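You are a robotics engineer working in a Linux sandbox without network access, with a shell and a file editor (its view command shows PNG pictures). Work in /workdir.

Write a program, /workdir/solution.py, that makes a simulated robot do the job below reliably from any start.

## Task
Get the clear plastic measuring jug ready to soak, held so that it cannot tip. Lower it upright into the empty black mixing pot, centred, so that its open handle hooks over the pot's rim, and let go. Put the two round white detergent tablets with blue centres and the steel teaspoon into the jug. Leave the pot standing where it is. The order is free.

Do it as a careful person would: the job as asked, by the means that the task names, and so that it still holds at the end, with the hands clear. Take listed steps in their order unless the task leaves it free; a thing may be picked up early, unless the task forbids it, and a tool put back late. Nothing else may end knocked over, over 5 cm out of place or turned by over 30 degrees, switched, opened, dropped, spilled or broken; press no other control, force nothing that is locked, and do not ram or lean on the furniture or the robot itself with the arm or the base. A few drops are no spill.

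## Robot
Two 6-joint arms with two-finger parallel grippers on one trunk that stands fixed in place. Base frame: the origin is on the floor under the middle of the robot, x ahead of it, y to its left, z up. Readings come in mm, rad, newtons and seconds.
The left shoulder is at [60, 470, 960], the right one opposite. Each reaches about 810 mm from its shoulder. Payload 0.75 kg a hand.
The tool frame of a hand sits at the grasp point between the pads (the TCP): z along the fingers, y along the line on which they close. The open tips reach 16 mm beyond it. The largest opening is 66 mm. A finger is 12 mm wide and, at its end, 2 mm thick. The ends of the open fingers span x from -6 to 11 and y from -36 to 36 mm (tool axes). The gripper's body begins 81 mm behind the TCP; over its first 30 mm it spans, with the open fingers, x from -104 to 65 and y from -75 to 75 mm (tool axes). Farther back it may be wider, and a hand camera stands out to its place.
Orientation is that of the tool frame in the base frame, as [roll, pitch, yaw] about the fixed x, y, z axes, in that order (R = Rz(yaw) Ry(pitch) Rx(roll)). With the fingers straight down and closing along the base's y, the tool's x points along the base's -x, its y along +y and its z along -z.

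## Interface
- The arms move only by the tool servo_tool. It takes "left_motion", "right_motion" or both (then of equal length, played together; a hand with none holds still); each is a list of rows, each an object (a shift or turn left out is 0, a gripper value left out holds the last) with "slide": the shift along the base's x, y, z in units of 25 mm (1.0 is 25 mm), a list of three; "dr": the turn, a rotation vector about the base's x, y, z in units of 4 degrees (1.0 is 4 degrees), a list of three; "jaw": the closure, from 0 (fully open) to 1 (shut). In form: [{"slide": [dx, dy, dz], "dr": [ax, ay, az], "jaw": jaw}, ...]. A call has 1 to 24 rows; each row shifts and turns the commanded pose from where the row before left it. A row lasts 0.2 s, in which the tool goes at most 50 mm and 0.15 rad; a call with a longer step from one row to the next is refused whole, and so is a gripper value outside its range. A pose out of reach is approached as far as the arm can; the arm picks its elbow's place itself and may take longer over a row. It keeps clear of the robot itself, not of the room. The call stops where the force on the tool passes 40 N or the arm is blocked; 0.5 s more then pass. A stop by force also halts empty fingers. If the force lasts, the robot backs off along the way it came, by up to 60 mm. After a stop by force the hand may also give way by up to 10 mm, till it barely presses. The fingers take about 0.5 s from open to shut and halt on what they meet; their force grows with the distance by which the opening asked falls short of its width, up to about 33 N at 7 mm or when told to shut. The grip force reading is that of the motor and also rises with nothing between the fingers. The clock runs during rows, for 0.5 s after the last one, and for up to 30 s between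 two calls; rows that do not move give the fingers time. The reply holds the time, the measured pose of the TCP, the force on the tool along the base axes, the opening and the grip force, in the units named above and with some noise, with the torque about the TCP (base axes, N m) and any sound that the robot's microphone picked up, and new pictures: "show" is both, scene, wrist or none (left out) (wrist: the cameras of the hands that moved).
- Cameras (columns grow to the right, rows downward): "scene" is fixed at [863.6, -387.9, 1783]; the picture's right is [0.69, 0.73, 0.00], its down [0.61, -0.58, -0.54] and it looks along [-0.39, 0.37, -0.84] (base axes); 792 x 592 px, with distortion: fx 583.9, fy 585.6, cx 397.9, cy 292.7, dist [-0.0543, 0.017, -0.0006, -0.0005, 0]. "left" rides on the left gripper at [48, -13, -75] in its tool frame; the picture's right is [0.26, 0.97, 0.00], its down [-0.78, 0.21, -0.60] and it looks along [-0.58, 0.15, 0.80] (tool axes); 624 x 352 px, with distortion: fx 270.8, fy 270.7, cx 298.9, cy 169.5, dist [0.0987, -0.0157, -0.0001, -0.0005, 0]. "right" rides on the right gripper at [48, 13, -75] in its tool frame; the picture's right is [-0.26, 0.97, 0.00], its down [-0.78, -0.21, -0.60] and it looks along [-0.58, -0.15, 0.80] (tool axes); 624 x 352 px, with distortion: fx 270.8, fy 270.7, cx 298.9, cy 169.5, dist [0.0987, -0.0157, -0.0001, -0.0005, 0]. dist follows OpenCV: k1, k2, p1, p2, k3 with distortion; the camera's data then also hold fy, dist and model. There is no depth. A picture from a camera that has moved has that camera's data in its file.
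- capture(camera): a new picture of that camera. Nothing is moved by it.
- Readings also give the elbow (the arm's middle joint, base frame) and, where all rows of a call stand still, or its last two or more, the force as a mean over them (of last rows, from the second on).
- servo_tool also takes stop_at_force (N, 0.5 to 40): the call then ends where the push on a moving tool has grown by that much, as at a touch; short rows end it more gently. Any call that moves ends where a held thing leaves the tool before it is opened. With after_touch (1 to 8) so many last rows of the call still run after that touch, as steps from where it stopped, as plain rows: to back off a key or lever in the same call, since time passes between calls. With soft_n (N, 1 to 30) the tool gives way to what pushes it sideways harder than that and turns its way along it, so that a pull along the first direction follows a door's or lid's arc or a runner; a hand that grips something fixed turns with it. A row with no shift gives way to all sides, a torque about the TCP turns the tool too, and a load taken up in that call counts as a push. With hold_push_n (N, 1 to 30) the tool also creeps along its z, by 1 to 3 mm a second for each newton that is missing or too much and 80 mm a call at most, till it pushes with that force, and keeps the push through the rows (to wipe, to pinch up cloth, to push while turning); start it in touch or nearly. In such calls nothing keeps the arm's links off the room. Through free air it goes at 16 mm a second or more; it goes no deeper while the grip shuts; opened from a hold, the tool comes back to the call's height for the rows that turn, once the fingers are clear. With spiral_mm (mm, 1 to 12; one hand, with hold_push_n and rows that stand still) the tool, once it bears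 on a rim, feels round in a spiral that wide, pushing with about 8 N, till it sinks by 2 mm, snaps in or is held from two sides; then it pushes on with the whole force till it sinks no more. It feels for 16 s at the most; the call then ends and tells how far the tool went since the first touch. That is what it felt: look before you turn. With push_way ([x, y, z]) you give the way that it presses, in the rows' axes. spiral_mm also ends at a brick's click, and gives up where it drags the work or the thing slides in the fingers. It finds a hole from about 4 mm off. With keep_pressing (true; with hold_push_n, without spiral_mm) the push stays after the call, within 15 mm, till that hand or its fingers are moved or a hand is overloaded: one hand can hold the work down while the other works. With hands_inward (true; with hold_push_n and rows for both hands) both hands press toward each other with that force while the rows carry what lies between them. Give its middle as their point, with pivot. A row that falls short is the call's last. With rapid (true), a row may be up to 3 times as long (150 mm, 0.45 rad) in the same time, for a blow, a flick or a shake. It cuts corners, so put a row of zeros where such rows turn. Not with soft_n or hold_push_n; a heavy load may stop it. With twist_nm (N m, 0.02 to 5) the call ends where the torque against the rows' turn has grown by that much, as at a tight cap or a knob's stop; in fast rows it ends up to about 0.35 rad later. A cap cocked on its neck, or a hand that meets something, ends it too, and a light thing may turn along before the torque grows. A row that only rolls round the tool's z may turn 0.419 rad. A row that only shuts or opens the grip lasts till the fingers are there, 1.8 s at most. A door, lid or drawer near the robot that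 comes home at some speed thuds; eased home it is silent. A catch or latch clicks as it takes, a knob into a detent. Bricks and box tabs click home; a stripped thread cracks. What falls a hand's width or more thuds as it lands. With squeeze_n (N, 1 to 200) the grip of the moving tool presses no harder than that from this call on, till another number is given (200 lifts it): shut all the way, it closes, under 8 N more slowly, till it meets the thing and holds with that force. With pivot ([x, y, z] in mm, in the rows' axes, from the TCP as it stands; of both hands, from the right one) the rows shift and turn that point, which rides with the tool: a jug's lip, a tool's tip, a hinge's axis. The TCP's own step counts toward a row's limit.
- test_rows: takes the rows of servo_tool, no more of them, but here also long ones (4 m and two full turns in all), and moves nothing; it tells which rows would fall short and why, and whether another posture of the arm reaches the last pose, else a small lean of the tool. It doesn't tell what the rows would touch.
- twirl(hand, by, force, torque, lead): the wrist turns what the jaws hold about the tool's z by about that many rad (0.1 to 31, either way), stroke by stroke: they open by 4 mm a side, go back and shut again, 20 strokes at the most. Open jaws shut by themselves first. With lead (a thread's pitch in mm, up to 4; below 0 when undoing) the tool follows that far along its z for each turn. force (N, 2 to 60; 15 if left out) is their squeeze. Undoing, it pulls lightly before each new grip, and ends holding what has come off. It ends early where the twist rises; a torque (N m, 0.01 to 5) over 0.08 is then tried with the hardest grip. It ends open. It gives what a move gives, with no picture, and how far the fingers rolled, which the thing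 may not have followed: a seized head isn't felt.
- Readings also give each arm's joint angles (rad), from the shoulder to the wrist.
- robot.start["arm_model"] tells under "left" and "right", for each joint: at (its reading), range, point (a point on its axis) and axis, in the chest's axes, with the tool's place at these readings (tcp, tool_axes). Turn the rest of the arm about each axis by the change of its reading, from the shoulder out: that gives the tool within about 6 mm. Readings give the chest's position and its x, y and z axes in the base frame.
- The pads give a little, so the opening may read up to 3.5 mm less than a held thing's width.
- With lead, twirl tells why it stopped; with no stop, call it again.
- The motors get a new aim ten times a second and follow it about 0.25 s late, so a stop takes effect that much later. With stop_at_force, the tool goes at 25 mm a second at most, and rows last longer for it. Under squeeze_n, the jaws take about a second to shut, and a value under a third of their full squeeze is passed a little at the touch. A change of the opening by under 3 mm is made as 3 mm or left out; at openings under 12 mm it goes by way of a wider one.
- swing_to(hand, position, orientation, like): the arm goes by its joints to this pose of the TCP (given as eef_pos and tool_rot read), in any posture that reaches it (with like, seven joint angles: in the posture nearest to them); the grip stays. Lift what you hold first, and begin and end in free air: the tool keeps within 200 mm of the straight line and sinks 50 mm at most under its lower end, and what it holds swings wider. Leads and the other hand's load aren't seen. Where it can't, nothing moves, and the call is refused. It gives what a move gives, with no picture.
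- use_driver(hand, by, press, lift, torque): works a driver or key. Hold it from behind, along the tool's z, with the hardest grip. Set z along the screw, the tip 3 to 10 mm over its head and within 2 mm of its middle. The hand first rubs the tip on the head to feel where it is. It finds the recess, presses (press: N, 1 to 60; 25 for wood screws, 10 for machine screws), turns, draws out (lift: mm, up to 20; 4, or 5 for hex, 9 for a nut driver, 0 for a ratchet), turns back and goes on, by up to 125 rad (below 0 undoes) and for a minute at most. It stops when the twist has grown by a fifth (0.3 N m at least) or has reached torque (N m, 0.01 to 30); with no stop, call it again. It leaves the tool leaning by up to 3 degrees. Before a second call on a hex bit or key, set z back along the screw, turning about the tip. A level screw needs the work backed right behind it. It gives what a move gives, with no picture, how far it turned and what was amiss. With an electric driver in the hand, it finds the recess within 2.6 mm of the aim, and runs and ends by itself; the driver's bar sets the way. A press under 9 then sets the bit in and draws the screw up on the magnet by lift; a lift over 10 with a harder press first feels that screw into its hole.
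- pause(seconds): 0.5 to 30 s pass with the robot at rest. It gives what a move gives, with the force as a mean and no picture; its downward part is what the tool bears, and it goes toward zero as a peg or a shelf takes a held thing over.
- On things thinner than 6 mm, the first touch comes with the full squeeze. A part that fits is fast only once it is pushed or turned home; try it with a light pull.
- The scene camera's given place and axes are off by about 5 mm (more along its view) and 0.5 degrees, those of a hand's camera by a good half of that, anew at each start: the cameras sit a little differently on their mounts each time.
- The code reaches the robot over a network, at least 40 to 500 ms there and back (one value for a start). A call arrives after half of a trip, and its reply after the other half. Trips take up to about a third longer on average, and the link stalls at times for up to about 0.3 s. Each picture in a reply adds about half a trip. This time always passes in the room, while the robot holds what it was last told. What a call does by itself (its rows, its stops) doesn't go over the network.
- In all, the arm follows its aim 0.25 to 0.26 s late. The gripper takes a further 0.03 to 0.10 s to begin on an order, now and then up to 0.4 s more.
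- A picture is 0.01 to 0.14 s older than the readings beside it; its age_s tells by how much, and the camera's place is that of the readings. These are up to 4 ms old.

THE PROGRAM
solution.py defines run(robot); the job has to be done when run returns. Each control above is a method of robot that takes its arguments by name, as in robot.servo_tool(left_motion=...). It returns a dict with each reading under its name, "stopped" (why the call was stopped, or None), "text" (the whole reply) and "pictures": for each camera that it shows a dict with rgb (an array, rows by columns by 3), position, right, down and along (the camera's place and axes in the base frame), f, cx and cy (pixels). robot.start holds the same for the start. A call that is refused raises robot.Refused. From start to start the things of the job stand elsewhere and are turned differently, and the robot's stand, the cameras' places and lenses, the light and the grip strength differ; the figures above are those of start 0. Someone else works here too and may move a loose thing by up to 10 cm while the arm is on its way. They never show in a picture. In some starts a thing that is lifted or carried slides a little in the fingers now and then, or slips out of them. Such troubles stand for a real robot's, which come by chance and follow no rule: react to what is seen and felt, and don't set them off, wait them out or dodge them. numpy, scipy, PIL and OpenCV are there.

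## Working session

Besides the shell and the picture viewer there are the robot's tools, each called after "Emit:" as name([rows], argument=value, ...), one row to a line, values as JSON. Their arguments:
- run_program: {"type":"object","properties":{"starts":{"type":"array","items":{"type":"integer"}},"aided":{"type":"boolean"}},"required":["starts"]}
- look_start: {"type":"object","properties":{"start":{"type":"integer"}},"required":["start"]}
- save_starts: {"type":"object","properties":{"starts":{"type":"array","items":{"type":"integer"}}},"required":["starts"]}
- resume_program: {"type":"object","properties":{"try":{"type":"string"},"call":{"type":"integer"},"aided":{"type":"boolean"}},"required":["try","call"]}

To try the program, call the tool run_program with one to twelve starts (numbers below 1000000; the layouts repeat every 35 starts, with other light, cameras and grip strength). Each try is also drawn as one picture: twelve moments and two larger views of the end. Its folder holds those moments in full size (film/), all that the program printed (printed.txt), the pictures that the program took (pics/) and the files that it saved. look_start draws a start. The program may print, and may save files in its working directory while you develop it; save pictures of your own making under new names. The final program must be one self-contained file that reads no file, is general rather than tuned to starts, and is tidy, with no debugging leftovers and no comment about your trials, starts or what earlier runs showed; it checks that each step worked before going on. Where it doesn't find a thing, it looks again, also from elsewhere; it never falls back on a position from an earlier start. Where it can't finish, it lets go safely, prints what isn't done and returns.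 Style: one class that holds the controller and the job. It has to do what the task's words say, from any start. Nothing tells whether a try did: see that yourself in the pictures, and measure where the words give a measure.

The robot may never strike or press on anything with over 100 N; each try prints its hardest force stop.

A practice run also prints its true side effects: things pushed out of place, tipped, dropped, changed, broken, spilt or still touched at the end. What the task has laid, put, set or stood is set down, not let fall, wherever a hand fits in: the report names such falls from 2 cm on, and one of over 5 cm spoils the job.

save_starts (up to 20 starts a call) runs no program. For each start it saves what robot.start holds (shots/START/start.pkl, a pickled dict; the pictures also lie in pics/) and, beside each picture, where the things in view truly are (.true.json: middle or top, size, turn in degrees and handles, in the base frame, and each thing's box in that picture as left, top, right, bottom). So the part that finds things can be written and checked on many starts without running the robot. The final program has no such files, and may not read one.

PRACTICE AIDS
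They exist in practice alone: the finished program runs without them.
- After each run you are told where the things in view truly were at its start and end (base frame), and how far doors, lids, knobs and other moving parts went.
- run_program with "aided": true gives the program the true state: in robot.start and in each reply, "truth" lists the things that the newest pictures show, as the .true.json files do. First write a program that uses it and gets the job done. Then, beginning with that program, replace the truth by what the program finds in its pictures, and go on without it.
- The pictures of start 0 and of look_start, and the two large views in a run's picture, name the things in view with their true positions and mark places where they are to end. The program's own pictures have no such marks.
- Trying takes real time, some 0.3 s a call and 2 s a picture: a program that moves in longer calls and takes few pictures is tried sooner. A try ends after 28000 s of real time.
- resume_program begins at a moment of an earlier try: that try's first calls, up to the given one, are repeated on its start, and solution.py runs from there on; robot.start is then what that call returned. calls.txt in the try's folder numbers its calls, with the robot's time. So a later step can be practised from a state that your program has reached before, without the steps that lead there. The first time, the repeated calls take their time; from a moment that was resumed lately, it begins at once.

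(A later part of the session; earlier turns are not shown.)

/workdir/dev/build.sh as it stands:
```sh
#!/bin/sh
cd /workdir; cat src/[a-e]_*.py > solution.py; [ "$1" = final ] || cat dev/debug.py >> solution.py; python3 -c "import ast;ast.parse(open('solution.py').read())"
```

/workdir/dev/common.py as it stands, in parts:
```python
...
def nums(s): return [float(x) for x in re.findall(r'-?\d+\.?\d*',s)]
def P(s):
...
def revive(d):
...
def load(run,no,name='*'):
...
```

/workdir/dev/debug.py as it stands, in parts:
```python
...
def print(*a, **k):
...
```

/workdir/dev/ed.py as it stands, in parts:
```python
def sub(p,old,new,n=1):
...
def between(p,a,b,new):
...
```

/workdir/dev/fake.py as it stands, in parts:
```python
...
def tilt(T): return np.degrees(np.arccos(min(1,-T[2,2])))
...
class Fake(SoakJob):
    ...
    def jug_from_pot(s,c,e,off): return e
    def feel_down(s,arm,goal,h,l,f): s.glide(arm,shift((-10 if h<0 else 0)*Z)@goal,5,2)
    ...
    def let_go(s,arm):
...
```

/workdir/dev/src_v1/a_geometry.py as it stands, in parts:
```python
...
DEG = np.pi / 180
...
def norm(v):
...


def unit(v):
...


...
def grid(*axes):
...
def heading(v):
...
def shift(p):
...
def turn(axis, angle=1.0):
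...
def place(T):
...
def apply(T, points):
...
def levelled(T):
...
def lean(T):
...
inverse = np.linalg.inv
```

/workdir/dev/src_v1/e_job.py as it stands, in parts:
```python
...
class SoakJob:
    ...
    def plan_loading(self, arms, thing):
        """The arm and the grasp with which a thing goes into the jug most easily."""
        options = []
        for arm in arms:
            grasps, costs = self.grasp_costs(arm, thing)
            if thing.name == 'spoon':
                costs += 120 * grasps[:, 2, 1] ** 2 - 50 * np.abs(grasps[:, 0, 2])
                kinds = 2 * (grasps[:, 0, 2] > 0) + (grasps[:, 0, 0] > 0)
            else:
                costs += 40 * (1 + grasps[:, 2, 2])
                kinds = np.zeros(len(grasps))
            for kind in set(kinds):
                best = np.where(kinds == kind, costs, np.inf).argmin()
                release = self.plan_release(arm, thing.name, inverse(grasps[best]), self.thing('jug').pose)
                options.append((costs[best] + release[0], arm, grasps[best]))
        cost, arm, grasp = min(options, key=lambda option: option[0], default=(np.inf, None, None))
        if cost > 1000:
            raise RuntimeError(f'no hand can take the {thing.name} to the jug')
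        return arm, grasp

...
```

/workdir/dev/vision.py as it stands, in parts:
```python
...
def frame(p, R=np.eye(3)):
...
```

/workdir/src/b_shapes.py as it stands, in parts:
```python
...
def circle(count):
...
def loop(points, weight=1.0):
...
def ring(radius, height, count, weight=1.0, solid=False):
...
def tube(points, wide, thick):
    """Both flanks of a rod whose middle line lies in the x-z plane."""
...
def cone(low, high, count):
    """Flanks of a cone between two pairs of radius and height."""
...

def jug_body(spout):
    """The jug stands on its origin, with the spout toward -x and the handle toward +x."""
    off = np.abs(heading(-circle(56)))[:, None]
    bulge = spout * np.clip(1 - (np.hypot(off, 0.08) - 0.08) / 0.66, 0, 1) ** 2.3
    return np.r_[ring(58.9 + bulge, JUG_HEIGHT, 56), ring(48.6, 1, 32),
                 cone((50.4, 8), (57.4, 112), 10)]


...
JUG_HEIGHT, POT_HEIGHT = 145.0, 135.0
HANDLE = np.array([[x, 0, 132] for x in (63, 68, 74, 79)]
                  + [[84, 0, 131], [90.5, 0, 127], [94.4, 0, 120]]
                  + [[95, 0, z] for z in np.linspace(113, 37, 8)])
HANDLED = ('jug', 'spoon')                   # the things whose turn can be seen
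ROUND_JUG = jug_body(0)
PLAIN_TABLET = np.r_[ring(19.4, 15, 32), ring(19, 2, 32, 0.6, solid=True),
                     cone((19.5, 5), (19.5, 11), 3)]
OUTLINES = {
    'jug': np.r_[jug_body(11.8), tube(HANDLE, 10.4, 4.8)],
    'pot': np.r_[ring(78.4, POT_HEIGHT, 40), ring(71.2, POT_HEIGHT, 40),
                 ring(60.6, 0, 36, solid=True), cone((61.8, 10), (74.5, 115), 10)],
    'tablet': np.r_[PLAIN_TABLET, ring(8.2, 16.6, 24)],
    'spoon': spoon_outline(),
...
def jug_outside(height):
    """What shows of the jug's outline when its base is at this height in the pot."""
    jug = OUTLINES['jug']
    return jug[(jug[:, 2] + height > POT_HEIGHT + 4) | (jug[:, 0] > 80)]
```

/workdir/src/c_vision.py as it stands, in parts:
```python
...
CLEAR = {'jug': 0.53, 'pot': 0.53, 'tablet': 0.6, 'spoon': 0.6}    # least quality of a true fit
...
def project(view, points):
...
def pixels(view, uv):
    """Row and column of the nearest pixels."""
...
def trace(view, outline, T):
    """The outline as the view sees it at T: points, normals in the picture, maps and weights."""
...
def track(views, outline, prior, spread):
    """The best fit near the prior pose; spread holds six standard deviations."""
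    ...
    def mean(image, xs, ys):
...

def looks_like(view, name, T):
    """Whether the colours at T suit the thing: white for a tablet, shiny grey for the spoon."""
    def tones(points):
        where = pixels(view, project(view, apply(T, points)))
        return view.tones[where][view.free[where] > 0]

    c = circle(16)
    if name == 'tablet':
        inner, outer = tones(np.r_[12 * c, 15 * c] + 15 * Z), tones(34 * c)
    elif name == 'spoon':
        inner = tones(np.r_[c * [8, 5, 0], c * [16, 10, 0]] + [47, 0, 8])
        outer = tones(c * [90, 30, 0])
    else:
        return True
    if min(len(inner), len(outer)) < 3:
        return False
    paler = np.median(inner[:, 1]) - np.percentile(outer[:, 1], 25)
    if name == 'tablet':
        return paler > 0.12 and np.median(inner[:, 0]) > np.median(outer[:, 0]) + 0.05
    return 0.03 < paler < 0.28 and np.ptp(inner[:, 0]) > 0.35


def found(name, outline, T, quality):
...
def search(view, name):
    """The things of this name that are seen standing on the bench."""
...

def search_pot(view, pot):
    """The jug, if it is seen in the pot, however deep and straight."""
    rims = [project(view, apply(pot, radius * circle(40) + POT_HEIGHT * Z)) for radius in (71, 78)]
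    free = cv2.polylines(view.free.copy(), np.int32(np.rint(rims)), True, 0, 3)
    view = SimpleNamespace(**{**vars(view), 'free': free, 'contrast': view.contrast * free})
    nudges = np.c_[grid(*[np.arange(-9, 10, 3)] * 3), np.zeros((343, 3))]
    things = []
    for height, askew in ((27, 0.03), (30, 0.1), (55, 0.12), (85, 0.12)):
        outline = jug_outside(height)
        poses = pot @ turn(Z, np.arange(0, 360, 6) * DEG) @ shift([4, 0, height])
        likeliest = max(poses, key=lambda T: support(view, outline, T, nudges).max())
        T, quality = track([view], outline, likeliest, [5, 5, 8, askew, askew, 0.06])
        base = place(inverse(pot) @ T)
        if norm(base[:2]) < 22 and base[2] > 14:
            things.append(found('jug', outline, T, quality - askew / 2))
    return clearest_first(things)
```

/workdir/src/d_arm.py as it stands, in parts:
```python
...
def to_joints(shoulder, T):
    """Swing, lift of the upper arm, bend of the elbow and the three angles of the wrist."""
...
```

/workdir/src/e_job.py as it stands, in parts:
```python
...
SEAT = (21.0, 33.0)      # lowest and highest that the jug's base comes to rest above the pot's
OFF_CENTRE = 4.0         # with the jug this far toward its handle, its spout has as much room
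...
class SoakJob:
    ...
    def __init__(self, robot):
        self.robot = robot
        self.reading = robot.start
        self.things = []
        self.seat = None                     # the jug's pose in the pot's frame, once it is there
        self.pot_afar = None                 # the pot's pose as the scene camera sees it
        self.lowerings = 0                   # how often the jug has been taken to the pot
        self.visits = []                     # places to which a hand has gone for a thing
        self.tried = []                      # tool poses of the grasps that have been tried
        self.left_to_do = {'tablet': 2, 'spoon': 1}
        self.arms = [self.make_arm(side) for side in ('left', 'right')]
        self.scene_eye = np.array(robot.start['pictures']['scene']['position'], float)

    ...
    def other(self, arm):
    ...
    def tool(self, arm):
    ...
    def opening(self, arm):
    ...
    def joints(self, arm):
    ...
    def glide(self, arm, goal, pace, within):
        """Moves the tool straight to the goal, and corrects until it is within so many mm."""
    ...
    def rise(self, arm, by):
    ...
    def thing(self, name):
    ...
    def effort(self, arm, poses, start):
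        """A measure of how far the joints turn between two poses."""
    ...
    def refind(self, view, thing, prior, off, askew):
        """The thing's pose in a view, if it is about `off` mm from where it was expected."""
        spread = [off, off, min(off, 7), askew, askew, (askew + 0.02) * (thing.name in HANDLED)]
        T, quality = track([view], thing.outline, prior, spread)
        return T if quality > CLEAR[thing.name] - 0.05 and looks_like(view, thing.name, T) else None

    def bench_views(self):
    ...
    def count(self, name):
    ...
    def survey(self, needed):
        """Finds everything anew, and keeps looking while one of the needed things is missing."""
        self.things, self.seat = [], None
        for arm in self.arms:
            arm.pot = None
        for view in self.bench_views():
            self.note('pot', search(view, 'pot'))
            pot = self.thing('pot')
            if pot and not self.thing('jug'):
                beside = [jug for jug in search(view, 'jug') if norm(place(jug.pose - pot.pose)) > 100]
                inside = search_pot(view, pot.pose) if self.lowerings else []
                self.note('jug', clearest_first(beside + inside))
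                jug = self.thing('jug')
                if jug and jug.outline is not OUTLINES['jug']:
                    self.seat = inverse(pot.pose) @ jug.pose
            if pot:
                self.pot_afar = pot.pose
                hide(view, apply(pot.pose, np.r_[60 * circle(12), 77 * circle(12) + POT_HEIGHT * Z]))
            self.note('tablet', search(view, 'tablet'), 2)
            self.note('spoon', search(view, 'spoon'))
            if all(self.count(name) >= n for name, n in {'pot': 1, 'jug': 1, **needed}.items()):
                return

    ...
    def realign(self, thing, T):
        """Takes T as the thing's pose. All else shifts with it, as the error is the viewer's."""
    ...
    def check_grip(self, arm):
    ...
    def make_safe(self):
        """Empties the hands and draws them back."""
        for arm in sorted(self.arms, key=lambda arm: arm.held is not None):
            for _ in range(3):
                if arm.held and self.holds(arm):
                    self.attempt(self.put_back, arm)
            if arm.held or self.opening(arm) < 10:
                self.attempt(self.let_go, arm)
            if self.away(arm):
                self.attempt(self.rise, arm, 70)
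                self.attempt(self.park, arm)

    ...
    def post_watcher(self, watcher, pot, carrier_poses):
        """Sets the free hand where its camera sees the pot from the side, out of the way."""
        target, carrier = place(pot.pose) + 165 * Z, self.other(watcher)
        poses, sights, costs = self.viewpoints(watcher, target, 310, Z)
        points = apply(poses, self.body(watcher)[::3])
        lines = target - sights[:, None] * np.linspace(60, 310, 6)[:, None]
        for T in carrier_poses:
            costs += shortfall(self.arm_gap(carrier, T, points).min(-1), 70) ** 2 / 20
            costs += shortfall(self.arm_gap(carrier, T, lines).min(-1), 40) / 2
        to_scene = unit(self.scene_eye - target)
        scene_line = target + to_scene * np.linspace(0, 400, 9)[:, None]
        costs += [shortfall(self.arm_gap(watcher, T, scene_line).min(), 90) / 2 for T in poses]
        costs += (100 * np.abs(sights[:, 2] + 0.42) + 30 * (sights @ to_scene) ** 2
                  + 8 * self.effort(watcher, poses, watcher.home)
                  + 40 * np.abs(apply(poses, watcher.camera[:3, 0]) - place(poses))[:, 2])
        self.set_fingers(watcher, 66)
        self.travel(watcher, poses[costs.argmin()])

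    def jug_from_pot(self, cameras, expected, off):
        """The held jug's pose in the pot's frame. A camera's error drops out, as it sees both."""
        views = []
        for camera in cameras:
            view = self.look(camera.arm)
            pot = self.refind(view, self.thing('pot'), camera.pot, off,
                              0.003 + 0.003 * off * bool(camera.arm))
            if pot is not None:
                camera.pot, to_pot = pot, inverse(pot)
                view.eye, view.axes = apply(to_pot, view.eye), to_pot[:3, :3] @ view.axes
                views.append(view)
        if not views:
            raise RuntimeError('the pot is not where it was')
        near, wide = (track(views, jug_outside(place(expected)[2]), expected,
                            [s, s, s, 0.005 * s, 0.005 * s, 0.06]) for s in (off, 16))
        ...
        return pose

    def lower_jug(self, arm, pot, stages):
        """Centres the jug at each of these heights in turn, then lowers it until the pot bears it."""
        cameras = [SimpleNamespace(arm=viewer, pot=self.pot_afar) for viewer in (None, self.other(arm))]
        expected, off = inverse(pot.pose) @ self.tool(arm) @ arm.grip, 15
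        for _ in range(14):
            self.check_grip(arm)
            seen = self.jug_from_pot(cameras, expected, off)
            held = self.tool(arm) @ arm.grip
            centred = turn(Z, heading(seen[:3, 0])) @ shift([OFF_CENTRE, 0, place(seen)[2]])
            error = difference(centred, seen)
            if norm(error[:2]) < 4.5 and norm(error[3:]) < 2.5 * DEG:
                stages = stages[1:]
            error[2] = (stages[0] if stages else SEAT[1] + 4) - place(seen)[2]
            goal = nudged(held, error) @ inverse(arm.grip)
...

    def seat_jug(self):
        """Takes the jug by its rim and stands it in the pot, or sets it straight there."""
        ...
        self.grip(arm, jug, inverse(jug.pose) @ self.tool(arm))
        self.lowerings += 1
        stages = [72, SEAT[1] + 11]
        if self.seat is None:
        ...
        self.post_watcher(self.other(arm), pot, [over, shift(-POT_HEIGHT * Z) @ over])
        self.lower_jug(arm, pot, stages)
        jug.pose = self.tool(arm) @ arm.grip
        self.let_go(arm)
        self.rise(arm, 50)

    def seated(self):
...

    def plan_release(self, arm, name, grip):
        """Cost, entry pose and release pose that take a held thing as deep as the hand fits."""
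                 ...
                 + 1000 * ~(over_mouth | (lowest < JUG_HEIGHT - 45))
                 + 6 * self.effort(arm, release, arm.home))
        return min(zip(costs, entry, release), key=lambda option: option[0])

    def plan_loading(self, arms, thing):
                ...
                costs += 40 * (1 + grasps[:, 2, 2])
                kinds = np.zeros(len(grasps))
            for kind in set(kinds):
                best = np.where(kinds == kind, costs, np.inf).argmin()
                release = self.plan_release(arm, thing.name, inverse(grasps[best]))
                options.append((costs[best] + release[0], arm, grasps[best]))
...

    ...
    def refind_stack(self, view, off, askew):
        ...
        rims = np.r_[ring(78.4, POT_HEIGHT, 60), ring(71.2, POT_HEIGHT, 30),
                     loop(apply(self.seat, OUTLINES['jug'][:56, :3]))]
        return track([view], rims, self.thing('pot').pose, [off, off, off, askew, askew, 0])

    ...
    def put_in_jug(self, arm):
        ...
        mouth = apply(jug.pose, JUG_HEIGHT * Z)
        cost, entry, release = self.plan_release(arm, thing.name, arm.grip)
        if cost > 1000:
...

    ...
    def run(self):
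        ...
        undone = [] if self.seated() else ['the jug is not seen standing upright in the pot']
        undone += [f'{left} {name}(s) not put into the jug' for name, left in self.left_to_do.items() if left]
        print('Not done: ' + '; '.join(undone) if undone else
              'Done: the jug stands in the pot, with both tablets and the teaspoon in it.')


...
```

View /tmp/a.jpg

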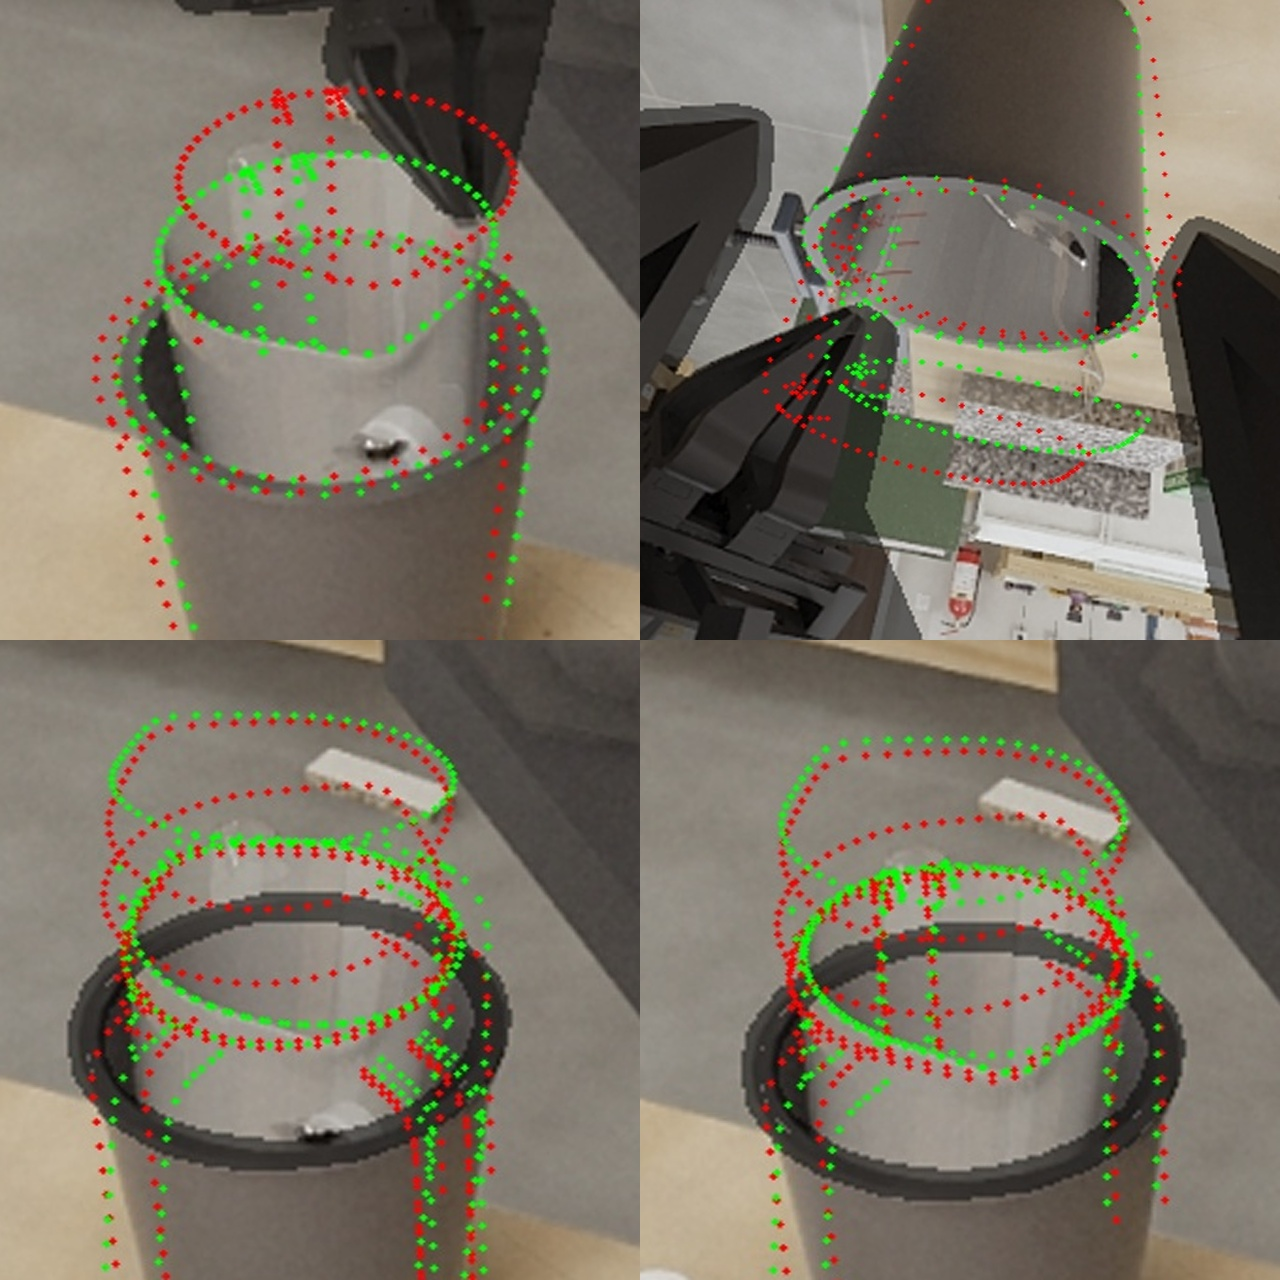

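```bash
cd /workdir; cat dev/tjoint.py dev/common.py dev/ed.py; ls runs/018_start19/*.pkl | head -30 | xargs -n1 basename | tr '\n' ' '; cat runs/018_start19/pics/000_scene.json | head -c 900
```

```text
exec(open('/workdir/dev/common.py').read())
def cases(run):
    cur=None
    for l in open(f'runs/{run}/log.txt'):
        m=re.search(r'> jug_from_pot\s+(\[.*?\]) (\d+)',l)
        if m: cur=dict(expected=P(m.group(1)),off=int(m.group(2)),pots=[])
        if cur is None: continue
        m=re.search(r'track pot d(\d+) q=(\S+)',l)
        if m and float(m.group(2))>0.48: cur['pots'].append(m.group(1))
        m=re.search(r'TRUTH jug \[(.*?)\] yaw (\S+) \{.tilt.: (\d+)\}; pot \[(.*?)\]',l)
        if m: cur['truth']=np.array(nums(m.group(1)))-np.array(nums(m.group(4)))+67.5*Z; cur['tilt']=m.group(3)
        m=re.search(r'=> jug in pot (\[.*\])',l)
        if m: cur['old']=P(m.group(1)); yield cur; cur=None
for run in sys.argv[1:]:
    print(run); last=None
    for c in cases(run):
        if 'truth' not in c: continue
        views=[]
        for no in c['pots']:
            v,_,_,_,T,_=load(run,no,'pot'); T=T@turn(Z,-heading(T[:3,0])); Ti=inverse(T); v.eye,v.axes=apply(Ti,v.eye),Ti[:3,:3]@v.axes; views.append(v)
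        e=c['expected']
        if c['off']<15 and last is not None: e=nudged(last[0],difference(e,last[1]))
        outline=jug_outside(place(e)[2]); t0=time.time()
        res=[track(views,outline,e,[s]*3+[0.005*s]*2+[0.06]) for s in (c['off'],15)]
        T,q=res[0] if res[0][1]>res[1][1]-0.04 else res[1]; last=(T,c['old'])
        err=lambda T: apply(T,[14,0,72.5])-c['truth']
        print(c['pots'],'h%.0f'%place(T)[2],'prior',err(e).round(),'old',err(c['old']).round(),'new',err(T).round(),'q %.2f %.2f'%(res[0][1],res[1][1]),'each',*['%.2f'%fit([v],outline,T,np.zeros(6),T)[1] for v in views],'tilt %.1f/%s'%(lean(T)/DEG,c['tilt']))
import sys,re,glob,pickle,time,json
exec(''.join(open(f).read() for f in sorted(glob.glob('/workdir/src/[a-e]_*.py'))))
np.set_printoptions(precision=1,suppress=True,linewidth=200)
def nums(s): return [float(x) for x in re.findall(r'-?\d+\.?\d*',s)]
def P(s):
    v=nums(s); T=shift(v[:3]); T[:3,:3]=Rotation.from_euler('xyz',v[3:6],degrees=True).as_matrix(); return T
def S(T):
    r = Rotation.from_matrix(T[:3, :3]).as_euler('xyz', degrees=True)
    return f'[{T[0,3]:.1f} {T[1,3]:.1f} {T[2,3]:.1f} | {r[0]:.1f} {r[1]:.1f} {r[2]:.1f}]'
def revive(d):
    v=make_view(dict(rgb=d['rgb'],right=d['axes'][:,0],down=d['axes'][:,1],along=d['axes'][:,2],position=d['eye'],f=d['focal'][0],fy=d['focal'][1],cx=d['centre'][0],cy=d['centre'][1]))
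    v.radial=d['radial']; v.free=d['free'].copy(); v.rgb=d['rgb']; return find_edges(v)
def load(run,no,name='*'):
    f=sorted(glob.glob(f'/workdir/runs/{run}/t{int(no):03d}_*_{name}.pkl'))[0]
    views,name,outline,prior,spread,T,q=pickle.load(open(f,'rb')); return revive(views[0]),outline,prior,spread,T,q
def draw(v,items,path,k=2):
    im = (255 * (v.rgb[..., ::-1] / 255.) ** 0.7).astype(np.uint8); im[v.free == 0] //= 2
    im = cv2.resize(im, None, fx=k, fy=k, interpolation=cv2.INTER_CUBIC)
    for outline,T,col in items:
        p, _, _, w = trace(v, outline, T)
        for a, b in project(v, p[w > 0]):
            if abs(a) < 4000 and abs(b) < 4000: cv2.circle(im, (int((a + .5) * k * 16 - 8), int((b + .5) * k * 16 - 8)), 22, col, -1, cv2.LINE_AA, 4)
    cv2.imwrite(path,im)
def sub(p,old,new,n=1):
    s=open(p).read(); assert s.count(old)>=1,(p,old); assert n==0 or s.count(old)==n,(s.count(old),old); open(p,'w').write(s.replace(old,new))
def between(p,a,b,new):
    s=open(p).read(); i=s.index(a); j=s.index(b,i+1); open(p,'w').write(s[:i]+new+s[j:])
G,H,V,A,J=['/workdir/src/'+n for n in('a_geometry.py','b_shapes.py','c_vision.py','d_arm.py','e_job.py')]
t000_1_o52.pkl t000_2_o52.pkl t005_3_jug.pkl t007_4_jug.pkl t009_5_jug.pkl t017_6_pot.pkl t017_8_o138.pkl t017_9_o138.pkl t018_7_pot.pkl t024_10_pot.pkl t024_12_o138.pkl t024_13_o138.pkl t025_11_pot.pkl t029_14_pot.pkl t029_16_o138.pkl t029_17_o138.pkl t030_15_pot.pkl t032_18_pot.pkl t032_20_o100.pkl t032_21_o100.pkl t033_19_pot.pkl t035_22_pot.pkl t035_24_o94.pkl t035_25_o94.pkl t036_23_pot.pkl t040_26_pot.pkl t040_28_o90.pkl t040_29_o90.pkl t041_27_pot.pkl t055_30_o86.pkl {"position": [678.9, 750.0, 1624.7], "right": [-0.9077, 0.4196, 0.0], "down": [0.2561, 0.554, -0.7921], "along": [-0.3324, -0.719, -0.6103], "f":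 744.5, "cx": 397.9, "cy": 292.7, "fy": 746.7, "dist": [-0.0543, 0.017, -0.0006, -0.0005, 0], "model": "radial", "age_s": 0.119}
```

```bash
cd /workdir; cat > dev/tflank.py <<'E'
exec(open('/workdir/dev/common.py').read())
def cases(run):
    cur=None
    for l in open(f'{run}/log.txt'):
        m=re.search(r'> jug_from_pot\s+(\[.*?\]) (\d+)',l)
        if m: cur=dict(off=int(m.group(2)),run=run)
        if cur is None: continue
        m=re.search(r'track o\d+ d(\d+) q=(\S+)',l)
        if m and 'no' not in cur: cur['no']=m.group(1)
        m=re.search(r'TRUTH jug \[(.*?)\] yaw (\S+) \{.tilt.: (\d+)\}; pot \[(.*?)\]',l)
        if m: cur['truth']=np.array(nums(m.group(1)))-np.array(nums(m.group(4)))+67.5*Z; cur['tilt']=int(m.group(3))
        m=re.search(r'=> jug in pot (\[.*\])',l)
        if m:
            cur['old']=P(m.group(1))
            if 'truth' in cur and 'no' in cur: yield cur
            cur=None
def rad(z): return 50.4+(z-8)*0.0673
def variant(below,n,w,top=120):
    def f(height):
        low=max(POT_HEIGHT-below-height,8)
        fl=cone((rad(low),low),(rad(top),top),n); fl[:,15]=w
        jug=OUTLINES['jug']
        return np.r_[jug[:56],jug[56:88][:32*(height>POT_HEIGHT+3)],fl,jug[108:]]
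    return f
VAR={'old':jug_outside,'a':variant(16,10,1),'b':variant(16,10,2),'c':variant(25,14,2)}
if __name__=='__main__':
  rows={k:[] for k in VAR}
  for run in sorted(glob.glob('runs/01[78]_*')):
    for c in cases(run):
        fs=sorted(glob.glob(f"{run}/t{c['no']}_*_o*.pkl"),key=lambda f:int(f.split('_')[-2]))
        views,name,outline,prior,spread,T,q=pickle.load(open(fs[0],'rb'))
        views=[revive(v) for v in views]
        line=f"{run[5:]:12s} {c['no']} h{place(c['old'])[2]:4.0f} n{len(views)} t{c['tilt']}"
        for k,f in VAR.items():
            o=f(place(prior)[2])
            res=[track(views,o,prior,[s]*3+[0.005*s]*2+[0.06]) for s in (c['off'],16)]
            T,q=res[0] if res[0][1]>res[1][1]-0.04 else res[1]
            e=apply(T,[14,0,72.5])-c['truth']; rows[k].append([*e,lean(T)/DEG-c['tilt'],q,place(T)[2]])
            line+=f" |{k} {e[0]:3.0f}{e[1]:3.0f}{e[2]:3.0f} t{lean(T)/DEG:3.1f} q{q:.2f}"
        if c['off']>10 or place(c['old'])[2]<50: print(line,flush=True)
  for k,r in rows.items():
    r=np.array(r)
    for sel in (r[:,5]>130,r[:,5]<=130): print(k,'rms',np.sqrt((r[sel,:4]**2).mean(0)),'max',np.abs(r[sel,:4]).max(0),'q %.2f %.2f'%(r[sel,4].mean(),r[sel,4].min()))
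E
OMP_NUM_THREADS=1 timeout 570 python3 dev/tflank.py
```

```text
018_start11  020 h 163 n2 t10 |old   1  1  1 t9.7 q0.51 |a   1  1  1 t9.8 q0.51 |b  -0  4  1 t9.6 q0.55 |c   1 -0  2 t9.7 q0.54
018_start11  037 h  43 n2 t1 |old   1 -3  0 t0.3 q0.57 |a   2 -2  0 t0.2 q0.60 |b   2 -3  0 t0.2 q0.61 |c   2 -2  0 t0.2 q0.62
018_start19  017 h 155 n2 t6 |old  -1  2 -1 t5.1 q0.59 |a  -1  2 -1 t5.2 q0.59 |b  -1  6  2 t5.5 q0.61 |c  -1  6  2 t5.5 q0.62
018_start19  040 h  44 n2 t2 |old  -1  1 -0 t0.5 q0.64 |a   0  2 -0 t0.2 q0.65 |b   0  2  0 t0.3 q0.66 |c   0  2  0 t0.5 q0.66
018_start19  177 h  51 n2 t2 |old   4 20 11 t2.6 q0.48 |a  -2  2  0 t0.6 q0.46 |b  -2  2  1 t0.4 q0.47 |c  -1  2  1 t0.5 q0.47
018_start19  184 h  45 n2 t1 |old   0  5  1 t0.4 q0.54 |a   1  3  0 t0.1 q0.56 |b   1  2  0 t0.2 q0.56 |c   1  2  0 t0.3 q0.57
018_start22  018 h 165 n2 t7 |old   1  1 -2 t5.8 q0.62 |a   1  1 -2 t5.8 q0.61 |b   1  0 -2 t5.7 q0.61 |c   1  0 -2 t5.7 q0.62
018_start22  036 h  43 n2 t1 |old   1  3  1 t0.7 q0.60 |a   2  3  1 t0.6 q0.62 |b   2  4  1 t0.8 q0.64 |c   2  5  1 t1.0 q0.65
018_start30  017 h 157 n2 t1 |old  -1  1 -2 t0.3 q0.53 |a  -2  1 -2 t0.3 q0.53 |b  -1  1 -3 t0.6 q0.54 |c  -1  0 -2 t0.2 q0.56
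018_start30  036 h  42 n2 t1 |old   1 -1  1 t0.6 q0.50 |a   2 -0  1 t0.9 q0.52 |b   2  0  1 t1.3 q0.53 |c   3  1  1 t1.7 q0.55
018_start33  019 h 156 n2 t1 |old  -1  1  0 t0.9 q0.55 |a  -2  0 -1 t0.6 q0.56 |b  -2  0 -1 t0.7 q0.56 |c  -3  0 -1 t0.7 q0.57
018_start33  045 h  44 n2 t0 |old   1  1  3 t0.2 q0.65 |a   1  1  3 t0.1 q0.65 |b   1  1  3 t0.1 q0.64 |c   1  1  3 t0.1 q0.64
018_start8   020 h 148 n2 t1 |old   1 -1 -0 t2.7 q0.63 |a   1 -1 -0 t2.7 q0.63 |b   0 -1 -0 t2.8 q0.63 |c   0 -1 -0 t2.8 q0.63
018_start8   039 h  45 n2 t1 |old   1 -1  2 t0.6 q0.56 |a   1 -1  2 t0.6 q0.59 |b   1 -1  2 t0.7 q0.60 |c   2 -1  2 t0.9 q0.61
old rms [1.1 1.2 1.3 0.9] max [1.9 2.3 2.4 1.9] q 0.58 0.51
old rms [1.3 4.8 3.  0.8] max [ 3.7 20.1 11.3  1.5] q 0.57 0.48
a rms [1.2 1.2 1.3 0.9] max [2.1 2.2 2.3 1.9] q 0.58 0.51
a rms [1.2 1.7 1.6 0.9] max [2.2 3.3 3.  1.8] q 0.58 0.46
b rms [1.2 1.9 1.4 1. ] max [2.  5.8 2.7 1.9] q 0.59 0.54
b rms [1.3 1.9 1.7 0.9] max [2.4 4.7 3.1 1.7] q 0.60 0.47
c rms [1.3 1.7 1.4 1. ] max [2.5 5.9 2.4 2. ] q 0.59 0.54
c rms [1.5 2.  1.7 0.8] max [2.9 5.1 3.4 1.7] q 0.61 0.47
```

```bash
cd /workdir; cat > /tmp/e.py <<'E'
exec(open('dev/ed.py').read())
# --- shapes: flanks of the jug down into the pot's mouth
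sub(H,'''def jug_body(spout):
    """The jug stands on its origin, with the spout toward -x and the handle toward +x."""
    off = np.abs(heading(-circle(56)))[:, None]
    bulge = spout * np.clip(1 - (np.hypot(off, 0.08) - 0.08) / 0.66, 0, 1) ** 2.3
    return np.r_[ring(58.9 + bulge, JUG_HEIGHT, 56), ring(48.6, 1, 32),
                 cone((50.4, 8), (57.4, 112), 10)]
''','''def jug_rim(spout=11.8):
    """The jug stands on its origin, with the spout toward -x and the handle toward +x."""
    off = np.abs(heading(-circle(56)))[:, None]
    bulge = spout * np.clip(1 - (np.hypot(off, 0.08) - 0.08) / 0.66, 0, 1) ** 2.3
    return ring(58.9 + bulge, JUG_HEIGHT, 56)


def jug_wall(low):
    """The jug's outline from this height up to near its rim."""
    flanks = cone(*((49.9 + 0.067 * z, z) for z in (max(low, 8), 118)), 10)
    return flanks if low > 0 else np.r_[ring(48.6, 1, 32), flanks]


def pot_outline(density):
    return np.r_[ring(78.4, POT_HEIGHT, 20 * density), ring(71.2, POT_HEIGHT, 20 * density),
                 ring(60.6, 0, 18 * density, solid=True), cone((61.8, 10), (74.5, 115), 5 * density)]
''')
sub(H,"ROUND_JUG = jug_body(0)\n","ROUND_JUG = np.r_[jug_rim(0), jug_wall(0)]\nJUG_TOP = np.r_[jug_rim(), tube(HANDLE, 10.4, 4.8)]\n")
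sub(H,"""    'jug': np.r_[jug_body(11.8), tube(HANDLE, 10.4, 4.8)],
    'pot': np.r_[ring(78.4, POT_HEIGHT, 40), ring(71.2, POT_HEIGHT, 40),
                 ring(60.6, 0, 36, solid=True), cone((61.8, 10), (74.5, 115), 10)],
""","""    'jug': np.r_[JUG_TOP, jug_wall(0)],
    'pot': pot_outline(2),
""")
sub(H,"""    jug = OUTLINES['jug']
    return jug[(jug[:, 2] + height > POT_HEIGHT + 4) | (jug[:, 0] > 80)]
""","""    return np.r_[JUG_TOP, jug_wall(min(POT_HEIGHT - height - 16 * (height < 120), 100))]
""")
sub(J,"loop(apply(self.seat, OUTLINES['jug'][:56, :3]))]","loop(apply(self.seat, jug_rim()[:, :3]))]")
# --- vision
sub(V,'''def looks_like(view, name, T):
    """Whether the colours at T suit the thing: white for a tablet, shiny grey for the spoon."""''','''def looks_like(view, name, T, if_hidden=False):
    """Whether the colours at T suit the thing: white for a tablet, shiny grey for the spoon."""''')
sub(V,"""    if min(len(inner), len(outer)) < 3:
        return False
""","""    if len(inner) < 12 or len(outer) < 3:
        return if_hidden
""")
between(V,'def search_pot(view, pot):','    nudges = np.c_[grid(*[np.arange(-9, 10, 3)] * 3)','''def search_pot(view, pot, seat):
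    """The jug, if it is seen in the pot: where it was let go, else however deep and straight."""
    points, _, _, weight = trace(view, pot_outline(16), pot)
    drawn = np.zeros_like(view.free)
    drawn[pixels(view, project(view, points[weight > 0]))] = 1
    free = view.free * (1 - cv2.dilate(drawn, np.ones((4, 4), np.uint8)))
    view = SimpleNamespace(**{**vars(view), 'free': free, 'contrast': view.contrast * free})
    if seat is not None:
        outline = jug_outside(place(seat)[2])
        quality = track([view], outline, pot @ seat, [2, 2, 2, 0.01, 0.01, 0.03])[1]
        if quality > CLEAR['jug'] - 0.08:
            return [found('jug', outline, pot @ seat, 1.0)]
''')
sub(J,"        return T if quality > CLEAR[thing.name] - 0.05 and looks_like(view, thing.name, T) else None\n",
"        sure = quality > CLEAR[thing.name] - 0.05 and looks_like(view, thing.name, T, if_hidden=True)\n        return T if sure else None\n")
sub(J,"search_pot(view, pot.pose) if","search_pot(view, pot.pose, self.left_at) if")
sub(J,"        self.pot_afar = None  ","        self.left_at = None                  # the same, as measured when the jug was let go\n        self.pot_afar = None  ")
# --- jug lowering
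between(J,'    def lower_jug(self','    def seat_jug(self','''    def sight_jug(self, arm, cameras, off):
        """Sees the held jug against the pot, and notes both as this arm has to reckon them."""
        self.check_grip(arm)
        pot, held = self.thing('pot'), self.tool(arm) @ arm.grip
        seen = self.jug_from_pot(cameras, inverse(pot.pose) @ held, off)
        self.realign(pot, shift(place(held - seen)))
        arm.grip = inverse(self.tool(arm)) @ pot.pose @ seen
        return seen

    def lower_jug(self, arm, cameras, stages):
        """Centres the jug at each of these heights in turn, then lowers it until the pot bears it."""
        for step in range(14):
            seen = self.sight_jug(arm, cameras, 4 if step else 15)
            centred = turn(Z, heading(seen[:3, 0])) @ shift(OFF_CENTRE * X)
            if norm(place(centred - seen)[:2]) < 4.5 and lean(seen) < 2.5 * DEG:
                stages = stages[1:]
            height = stages[0] if stages else SEAT[1] + 4
            goal = self.thing('pot').pose @ shift(height * Z) @ centred @ inverse(arm.grip)
            self.glide(arm, goal, 7, 2)
            if not stages:
                return self.feel_down(arm, goal, -3, SEAT[0] - SEAT[1] - 2, 2.5)
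        raise RuntimeError('the jug could not be centred')

''')
sub(J,"""        self.lowerings += 1
""","""        self.lowerings, self.left_at = self.lowerings + 1, None
""")
sub(J,"""        self.lower_jug(arm, pot, stages)
        jug.pose = self.tool(arm) @ arm.grip
        self.let_go(arm)
        self.rise(arm, 50)
""","""        cameras = [SimpleNamespace(arm=viewer, pot=self.pot_afar) for viewer in (None, self.other(arm))]
        self.lower_jug(arm, cameras, stages)
        seen = self.sight_jug(arm, cameras, 4)
        if lean(seen) > 2.5 * DEG:
            seen = levelled(seen)
            self.glide(arm, pot.pose @ seen @ inverse(arm.grip), 5, 2)
        jug.pose = pot.pose @ seen
        self.let_go(arm)
        self.rise(arm, 50)
        self.left_at = self.jug_from_pot(cameras, seen, 4)
""")
sub(J,'''"""The held jug's pose in the pot's frame.''','''"""The jug's pose in the pot's frame.''')
sub(J,"30 * (sights @ to_scene) ** 2","30 * (unit(sights[:, :2]) @ unit(to_scene[:2])) ** 2")
# --- release near the grasp's posture
sub(J,"def plan_release(self, arm, name, grip):","def plan_release(self, arm, name, grip, start):")
sub(J,"+ 6 * self.effort(arm, release, arm.home))","+ 6 * self.effort(arm, release, start))")
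sub(J,"release = self.plan_release(arm, thing.name, inverse(grasps[best]))","release = self.plan_release(arm, thing.name, inverse(grasps[best]),\n                                            thing.pose @ grasps[best])")
sub(J,"self.plan_release(arm, thing.name, arm.grip)","self.plan_release(arm, thing.name, arm.grip, self.tool(arm))")
sub(J,"kinds = np.zeros(len(grasps))","kinds = self.joints_at(arm, thing.pose @ grasps)[:, 5] // 2")
sub(J,"self.joints_at(arm, thing.pose @ grasps)","to_joints(arm.shoulder, thing.pose @ grasps)")
E
python3 /tmp/e.py; cat dev/fake.py | head -80
```

```text
"""kinematic fake robot with truth vision: checks planners + true clearances. usage: fake.py a b [seed]"""
import sys,time,pickle,json,glob
exec(''.join(open(f).read() for f in sorted(glob.glob('/workdir/src/[a-e]_*.py'))))
np.set_printoptions(precision=1,suppress=True,linewidth=200)
SAG=np.zeros(6); FRICTION=np.zeros(6)
def truth(t):
    a=t['yaw']*DEG; c=np.array(t['centre'][:2]+[860.])
    if 'jug' in t['name']: c-=14*np.array([np.cos(a),np.sin(a),0])
    return shift(c)@turn(Z,a*('jug' in t['name'] or 'spoon' in t['name']))
def tilt(T): return np.degrees(np.arccos(min(1,-T[2,2])))
def box_gap(P,B,half):
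    d=np.abs(apply(inverse(B),P))-half; return (norm(np.maximum(d,0))+np.minimum(d.max(-1),0)).min()
class Fake(SoakJob):
    def __init__(s,i,seed=None):
        st=pickle.load(open(f'/workdir/shots/{i}/start.pkl','rb')); tt=json.load(open(f'/workdir/shots/{i}/pics/000_scene.true.json'))['things']
        super().__init__(SimpleNamespace(start=st,Refused=KeyError)); s.reading=dict(st,text=''); s.out=''; s.worst={}; s.phase=''
        s.world=[found(n,OUTLINES[n],truth(t),1) for n in('pot','jug','tablet','spoon') for t in tt if n in t['name'] and 'size' in t]
        c=next(t for t in tt if 'tablet' in t['name'] and t.get('yaw')==45); s.box=(shift([c['centre'][0]+297,c['centre'][1]+240,935.])@turn(Z,45*DEG),np.array([182,138,75]))
        if seed is not None:
            r=np.random.default_rng(seed*100+i)
            for _ in range(200):
                th=s.world[r.integers(len(s.world))]; a=r.uniform(0,6.28); T=shift(r.uniform(40,100)*np.array([np.cos(a),np.sin(a),0]))@th.pose
                P=np.concatenate([apply(T,circle(8)*rad+x*X+5*Z) for x,rad,h in DRUMS[th.name]]); s.things=s.world
                q=apply(inverse(s.box[0]),P) if s.box else None
                if s.gap(s.arms[0],P,[th])>12 and (not s.box or (box_gap(P,*s.box)>15 and s.on_bench(P))): th.pose=T; s.out+=f'[{th.name}>{place(T)[:2].round()}] '; break
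    def on_bench(s,P):
        q=apply(inverse(s.box[0]),P); return (q[:,0]>-568).all() and (q[:,1]<435).all()
    def send(s,arm,rows,**o):
        T=s.tool(arm)
        for r in rows:
            if 'jaw' in r:
                w=66*(1-r['jaw']); s.reading[arm.side+'_width']=w if w>0 else {'jug':3.8,'tablet':38.,'spoon':5.}[s.target.name]
            if 'slide' in r:
                T=nudged(T,np.r_[np.array(r['slide'])*25,np.array(r['dr'])*4*DEG])
                hp=hand_points(s.opening(arm)); skip=[t for t in s.things if t is getattr(s,'target',None) or (s.phase=='in' and t.name in('jug','pot'))]
                g={'things':s.clearance(arm,T,hp,skip,bench=0),'slack':100*slack(arm.shoulder,T),'bend':100*to_joints(arm.shoulder,T)[2],'body-bench':apply(T,hp[hp[:,2]<-50])[:,2].min()-860}
                if s.box: g['carcass']=box_gap(apply(T,s.body(arm)),*s.box)
                for k,v in g.items():
                    if sys._getframe(3).f_code.co_name!='park' and v<s.worst.get(k,(1e9,))[0]: s.worst[k]=(v,sys._getframe(2).f_code.co_name+'/'+sys._getframe(3).f_code.co_name+'/'+getattr(getattr(s,'target',None),'name',''))
        s.reading[arm.side+'_eef_pos']=place(T); s.reading[arm.side+'_tool_rot']=Rotation.from_matrix(T[:3,:3]).as_euler('xyz')
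    def look(s,v=None): return None
    def survey(s,needed):
        for a in s.arms: s.park(a); a.pot=None
        s.things=[t for t in s.world if not getattr(t,'gone',0)]; jug,pot=s.thing('jug'),s.thing('pot'); s.target=None; s.pot_afar=pot.pose
        if norm(place(jug.pose-pot.pose))<50: s.seat=inverse(pot.pose)@jug.pose
    def refind(s,view,thing,prior,off,askew): return thing.pose
    def refind_stack(s,view,off,askew): return s.thing('pot').pose,1
    def look_at_load(s,arm): return None
    def jug_from_pot(s,c,e,off): return e
    def feel_down(s,arm,goal,h,l,f): s.glide(arm,shift((-10 if h<0 else 0)*Z)@goal,5,2)
    def size_up(s,arm,thing,g): s.target=thing; super().size_up(arm,thing,g)
    def grip(s,arm,thing,g):
        super().grip(arm,thing,g); s.out+=f"| {thing.name[:3]} {arm.side[0]} t{tilt(g):.0f}"+(f" c{np.degrees(np.arcsin(abs(g[2,1]))):.0f}" if thing.name=='spoon' else '')+' '
    def put_in_jug(s,arm): s.phase='in'; super().put_in_jug(arm); s.phase=''
    def let_go(s,arm):
        if arm.held and arm.held.name!='jug' and s.phase: arm.held.gone=1; s.out+=f"low{apply(s.tool(arm)@arm.grip,BODIES[arm.held.name])[:,2].min()-place(s.thing('jug').pose)[2]:.0f} "
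        super().let_go(arm)
if __name__=='__main__':
  import builtins
  for i in range(int(sys.argv[1]),int(sys.argv[2])):
    t0=time.time(); j=Fake(i,int(sys.argv[3]) if len(sys.argv)>3 else None); msgs=[]
    print=lambda *a: msgs.append(' '.join(map(str,a)))
    j.run(); lim={'bend':62,'things':12,'slack':-1,'body-bench':12,'carcass':30}
    builtins.print(f'{i:2d}',j.out,*[f'!{k} {v:.0f} {w}' for k,(v,w) in j.worst.items() if v<lim[k]],*{m for m in msgs if 'Done' not in m},'' if j.box else 'nobox',flush=True)
```

```bash
cd /workdir; cat > /tmp/e.py <<'E'
exec(open('dev/ed.py').read())
sub(J,"""        self.left_to_do = {'tablet': 2, 'spoon': 1}
""","""        self.left_to_do = {'tablet': 2, 'spoon': 1}
        self.slipped_in = []                 # names of things that left the fingers over the jug
""")
sub(J,"""            if arm.held or self.opening(arm) < 10:
""","""            if arm.held and self.seat is not None and norm(
                    place(self.tool(arm) @ arm.grip - self.thing('jug').pose)[:2]) < 80:
                self.slipped_in.append(arm.held.name)
            if arm.held or self.opening(arm) < 10:
""")
sub(J,"""        undone += [f'{left} {name}(s) not put into the jug' for name, left in self.left_to_do.items() if left]
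""","""        for name, left in self.left_to_do.items():
            left = max(left - self.slipped_in.count(name), self.count(name))
            undone += [f'{left} {name}(s) not put into the jug'] * (left > 0)
""")
E
python3 /tmp/e.py; export OMP_NUM_THREADS=1; (python3 dev/fake.py 0 18 > /tmp/f1.txt 2>&1 &  python3 dev/fake.py 18 35 > /tmp/f2.txt 2>&1; wait); cat /tmp/f1.txt /tmp/f2.txt | cut -c1-220; dev/build.sh
```

```text
 0 | jug l t36 | tab r t12 low112 | tab r t42 low114 | spo r t45 c0 low69  
 1 | jug l t48 | tab r t12 low110 | tab r t27 low102 | spo r t47 c15 low49  !body-bench 10 go_through/glide/spoon 
 2 | jug l t36 | tab r t0 low112 | tab r t39 low108 | spo r t35 c0 low69  
 3 | jug l t39 | tab r t9 low114 | tab r t39 low107 | spo r t46 c24 low68  
 4 | jug l t36 | tab r t27 low126 | tab r t39 low130 | spo r t41 c12 low72  
 5 | jug r t54 | tab r t3 low107 | tab r t33 low107 | spo r t45 c39 low56  !things 7 go_through/seat_jug/jug !bend 61 travel/put_in_jug/spoon 
 6 | jug l t36 | tab r t15 low122 | tab r t42 low131 | spo r t46 c12 low71  !body-bench 12 go_through/glide/spoon 
 7 | jug l t51 | tab r t18 low116 | tab r t45 low113 | spo r t45 c6 low68  
 8 | jug l t51 | tab r t6 low111 | tab r t45 low113 | spo r t47 c45 low71  !body-bench 11 go_through/glide/spoon 
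 9 | jug l t45 | tab r t33 low108 | tab r t42 low115 | spo r t35 c0 low62  
10 | jug l t57 | tab r t6 low120 | tab r t39 low121 | spo r t46 c9 low76  
11 | jug r t54 | tab r t21 low100 | tab r t33 low101 | spo r t47 c15 low48  !things 10 go_through/glide/jug !body-bench 10 go_through/glide/spoon 
12 | jug l t24 | tab l t51 low92 | tab l t51 low92 | spo r t40 c21 low146  !bend 49 travel/put_in_jug/spoon !body-bench 10 go_through/glide/tablet 
13 | jug l t54 | tab r t6 low106 | tab r t33 low101 | spo r t35 c0 low47  
14 | jug l t36 | tab r t18 low109 | tab r t42 low114 | spo r t38 c15 low61  
15 | jug l t51 | tab r t21 low124 | tab r t45 low130 | spo r t40 c0 low73  
16 | jug l t36 | tab r t9 low114 | tab r t48 low118 | spo r t39 c27 low72  !things 11 go_through/glide/tablet 
17 | jug l t42 | tab r t27 low109 | tab r t39 low108 | spo r t45 c6 low62  
18 | jug l t57 | tab r t9 low110 | tab r t27 low102 | spo r t46 c9 low55  
19 | jug l t54 | tab r t39 low109 | tab r t42 low114 | spo r t36 c21 low63  
20 | jug l t42 | tab r t21 low108 | tab r t39 low116 | spo r t45 c0 low69  
21 | jug l t36 | tab r t15 low121 | tab r t39 low116 | spo r t46 c36 low69  
22 | jug l t57 | tab r t33 low116 | tab r t33 low117 | spo r t44 c21 low67  !things 9 go_through/glide/tablet !bend 33 travel/put_in_jug/tablet 
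23 | jug l t57 | tab r t15 low115 | tab r t45 low119 | spo r t45 c0 low60  
24 | jug l t51 | tab r t21 low108 | tab r t39 low116 | spo r t38 c15 low58  
25 | jug l t36 | tab r t6 low118 | tab r t42 low122 | spo r t40 c6 low66  
26 | jug l t48 | tab r t3 low108 | tab r t30 low104 | spo r t26 c9 low65  
27 | jug l t57 | tab r t30 low101 | tab r t33 low101 | spo r t40 c0 low56  
28 | jug l t54 | tab r t24 low113 | tab r t42 low120 | spo r t31 c6 low72  
29 | jug l t36 | tab r t12 low109 | tab r t39 low108 | spo r t43 c33 low63  
30 | jug l t39 | tab r t6 low120 | tab r t42 low131 | spo r t46 c42 low78  !bend 60 travel/put_in_jug/spoon 
31 | jug l t45 | tab r t33 low112 | tab r t39 low111 | spo r t30 c3 low67  
32 | jug r t54 | tab r t12 low105 | tab r t33 low101 | spo r t40 c6 low57  
33 | jug l t54 | tab r t42 low122 | tab r t39 low130 | spo r t35 c3 low68  
34 | jug l t36 | tab r t3 low112 | tab r t42 low114 | spo r t39 c18 low61  
```

```bash
cd /workdir; cat > /tmp/t.py <<'E'
__name__='x'
exec(open('dev/fake.py').read())
class F(Fake):
    def travel(s,arm,goal):
        q0=s.joints(arm); q1=to_joints(arm.shoulder,goal); s.mb=9
        super().travel(arm,goal)
        if s.phase=='in': print(q0.round(2).tolist(),q1.round(2).tolist(),s.mb)
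    def follow(s,arm,path,learn=.7):
        s.mb=min(getattr(s,'mb',9),np.min(np.array(path)[:,2])); super().follow(arm,path,learn)
F(22).run()
E
OMP_NUM_THREADS=1 python3 /tmp/t.py
```

```text
[0.43, 1.17, 0.38, 0.53, 1.36, -1.2] [0.87, 0.58, 0.87, -0.22, 1.1, -2.42] 0.3271690345464287
[0.44, 0.97, 0.77, 0.19, 0.85, -0.34] [0.75, 0.65, 0.75, 0.16, 1.24, -0.32] 0.6722205079151875
[0.4, 1.07, 0.67, -0.53, 0.78, 1.34] [0.63, 0.53, 0.83, 0.47, 1.21, 2.42] 0.6423927626320084
Done: the jug stands in the pot, with both tablets and the teaspoon in it.
```

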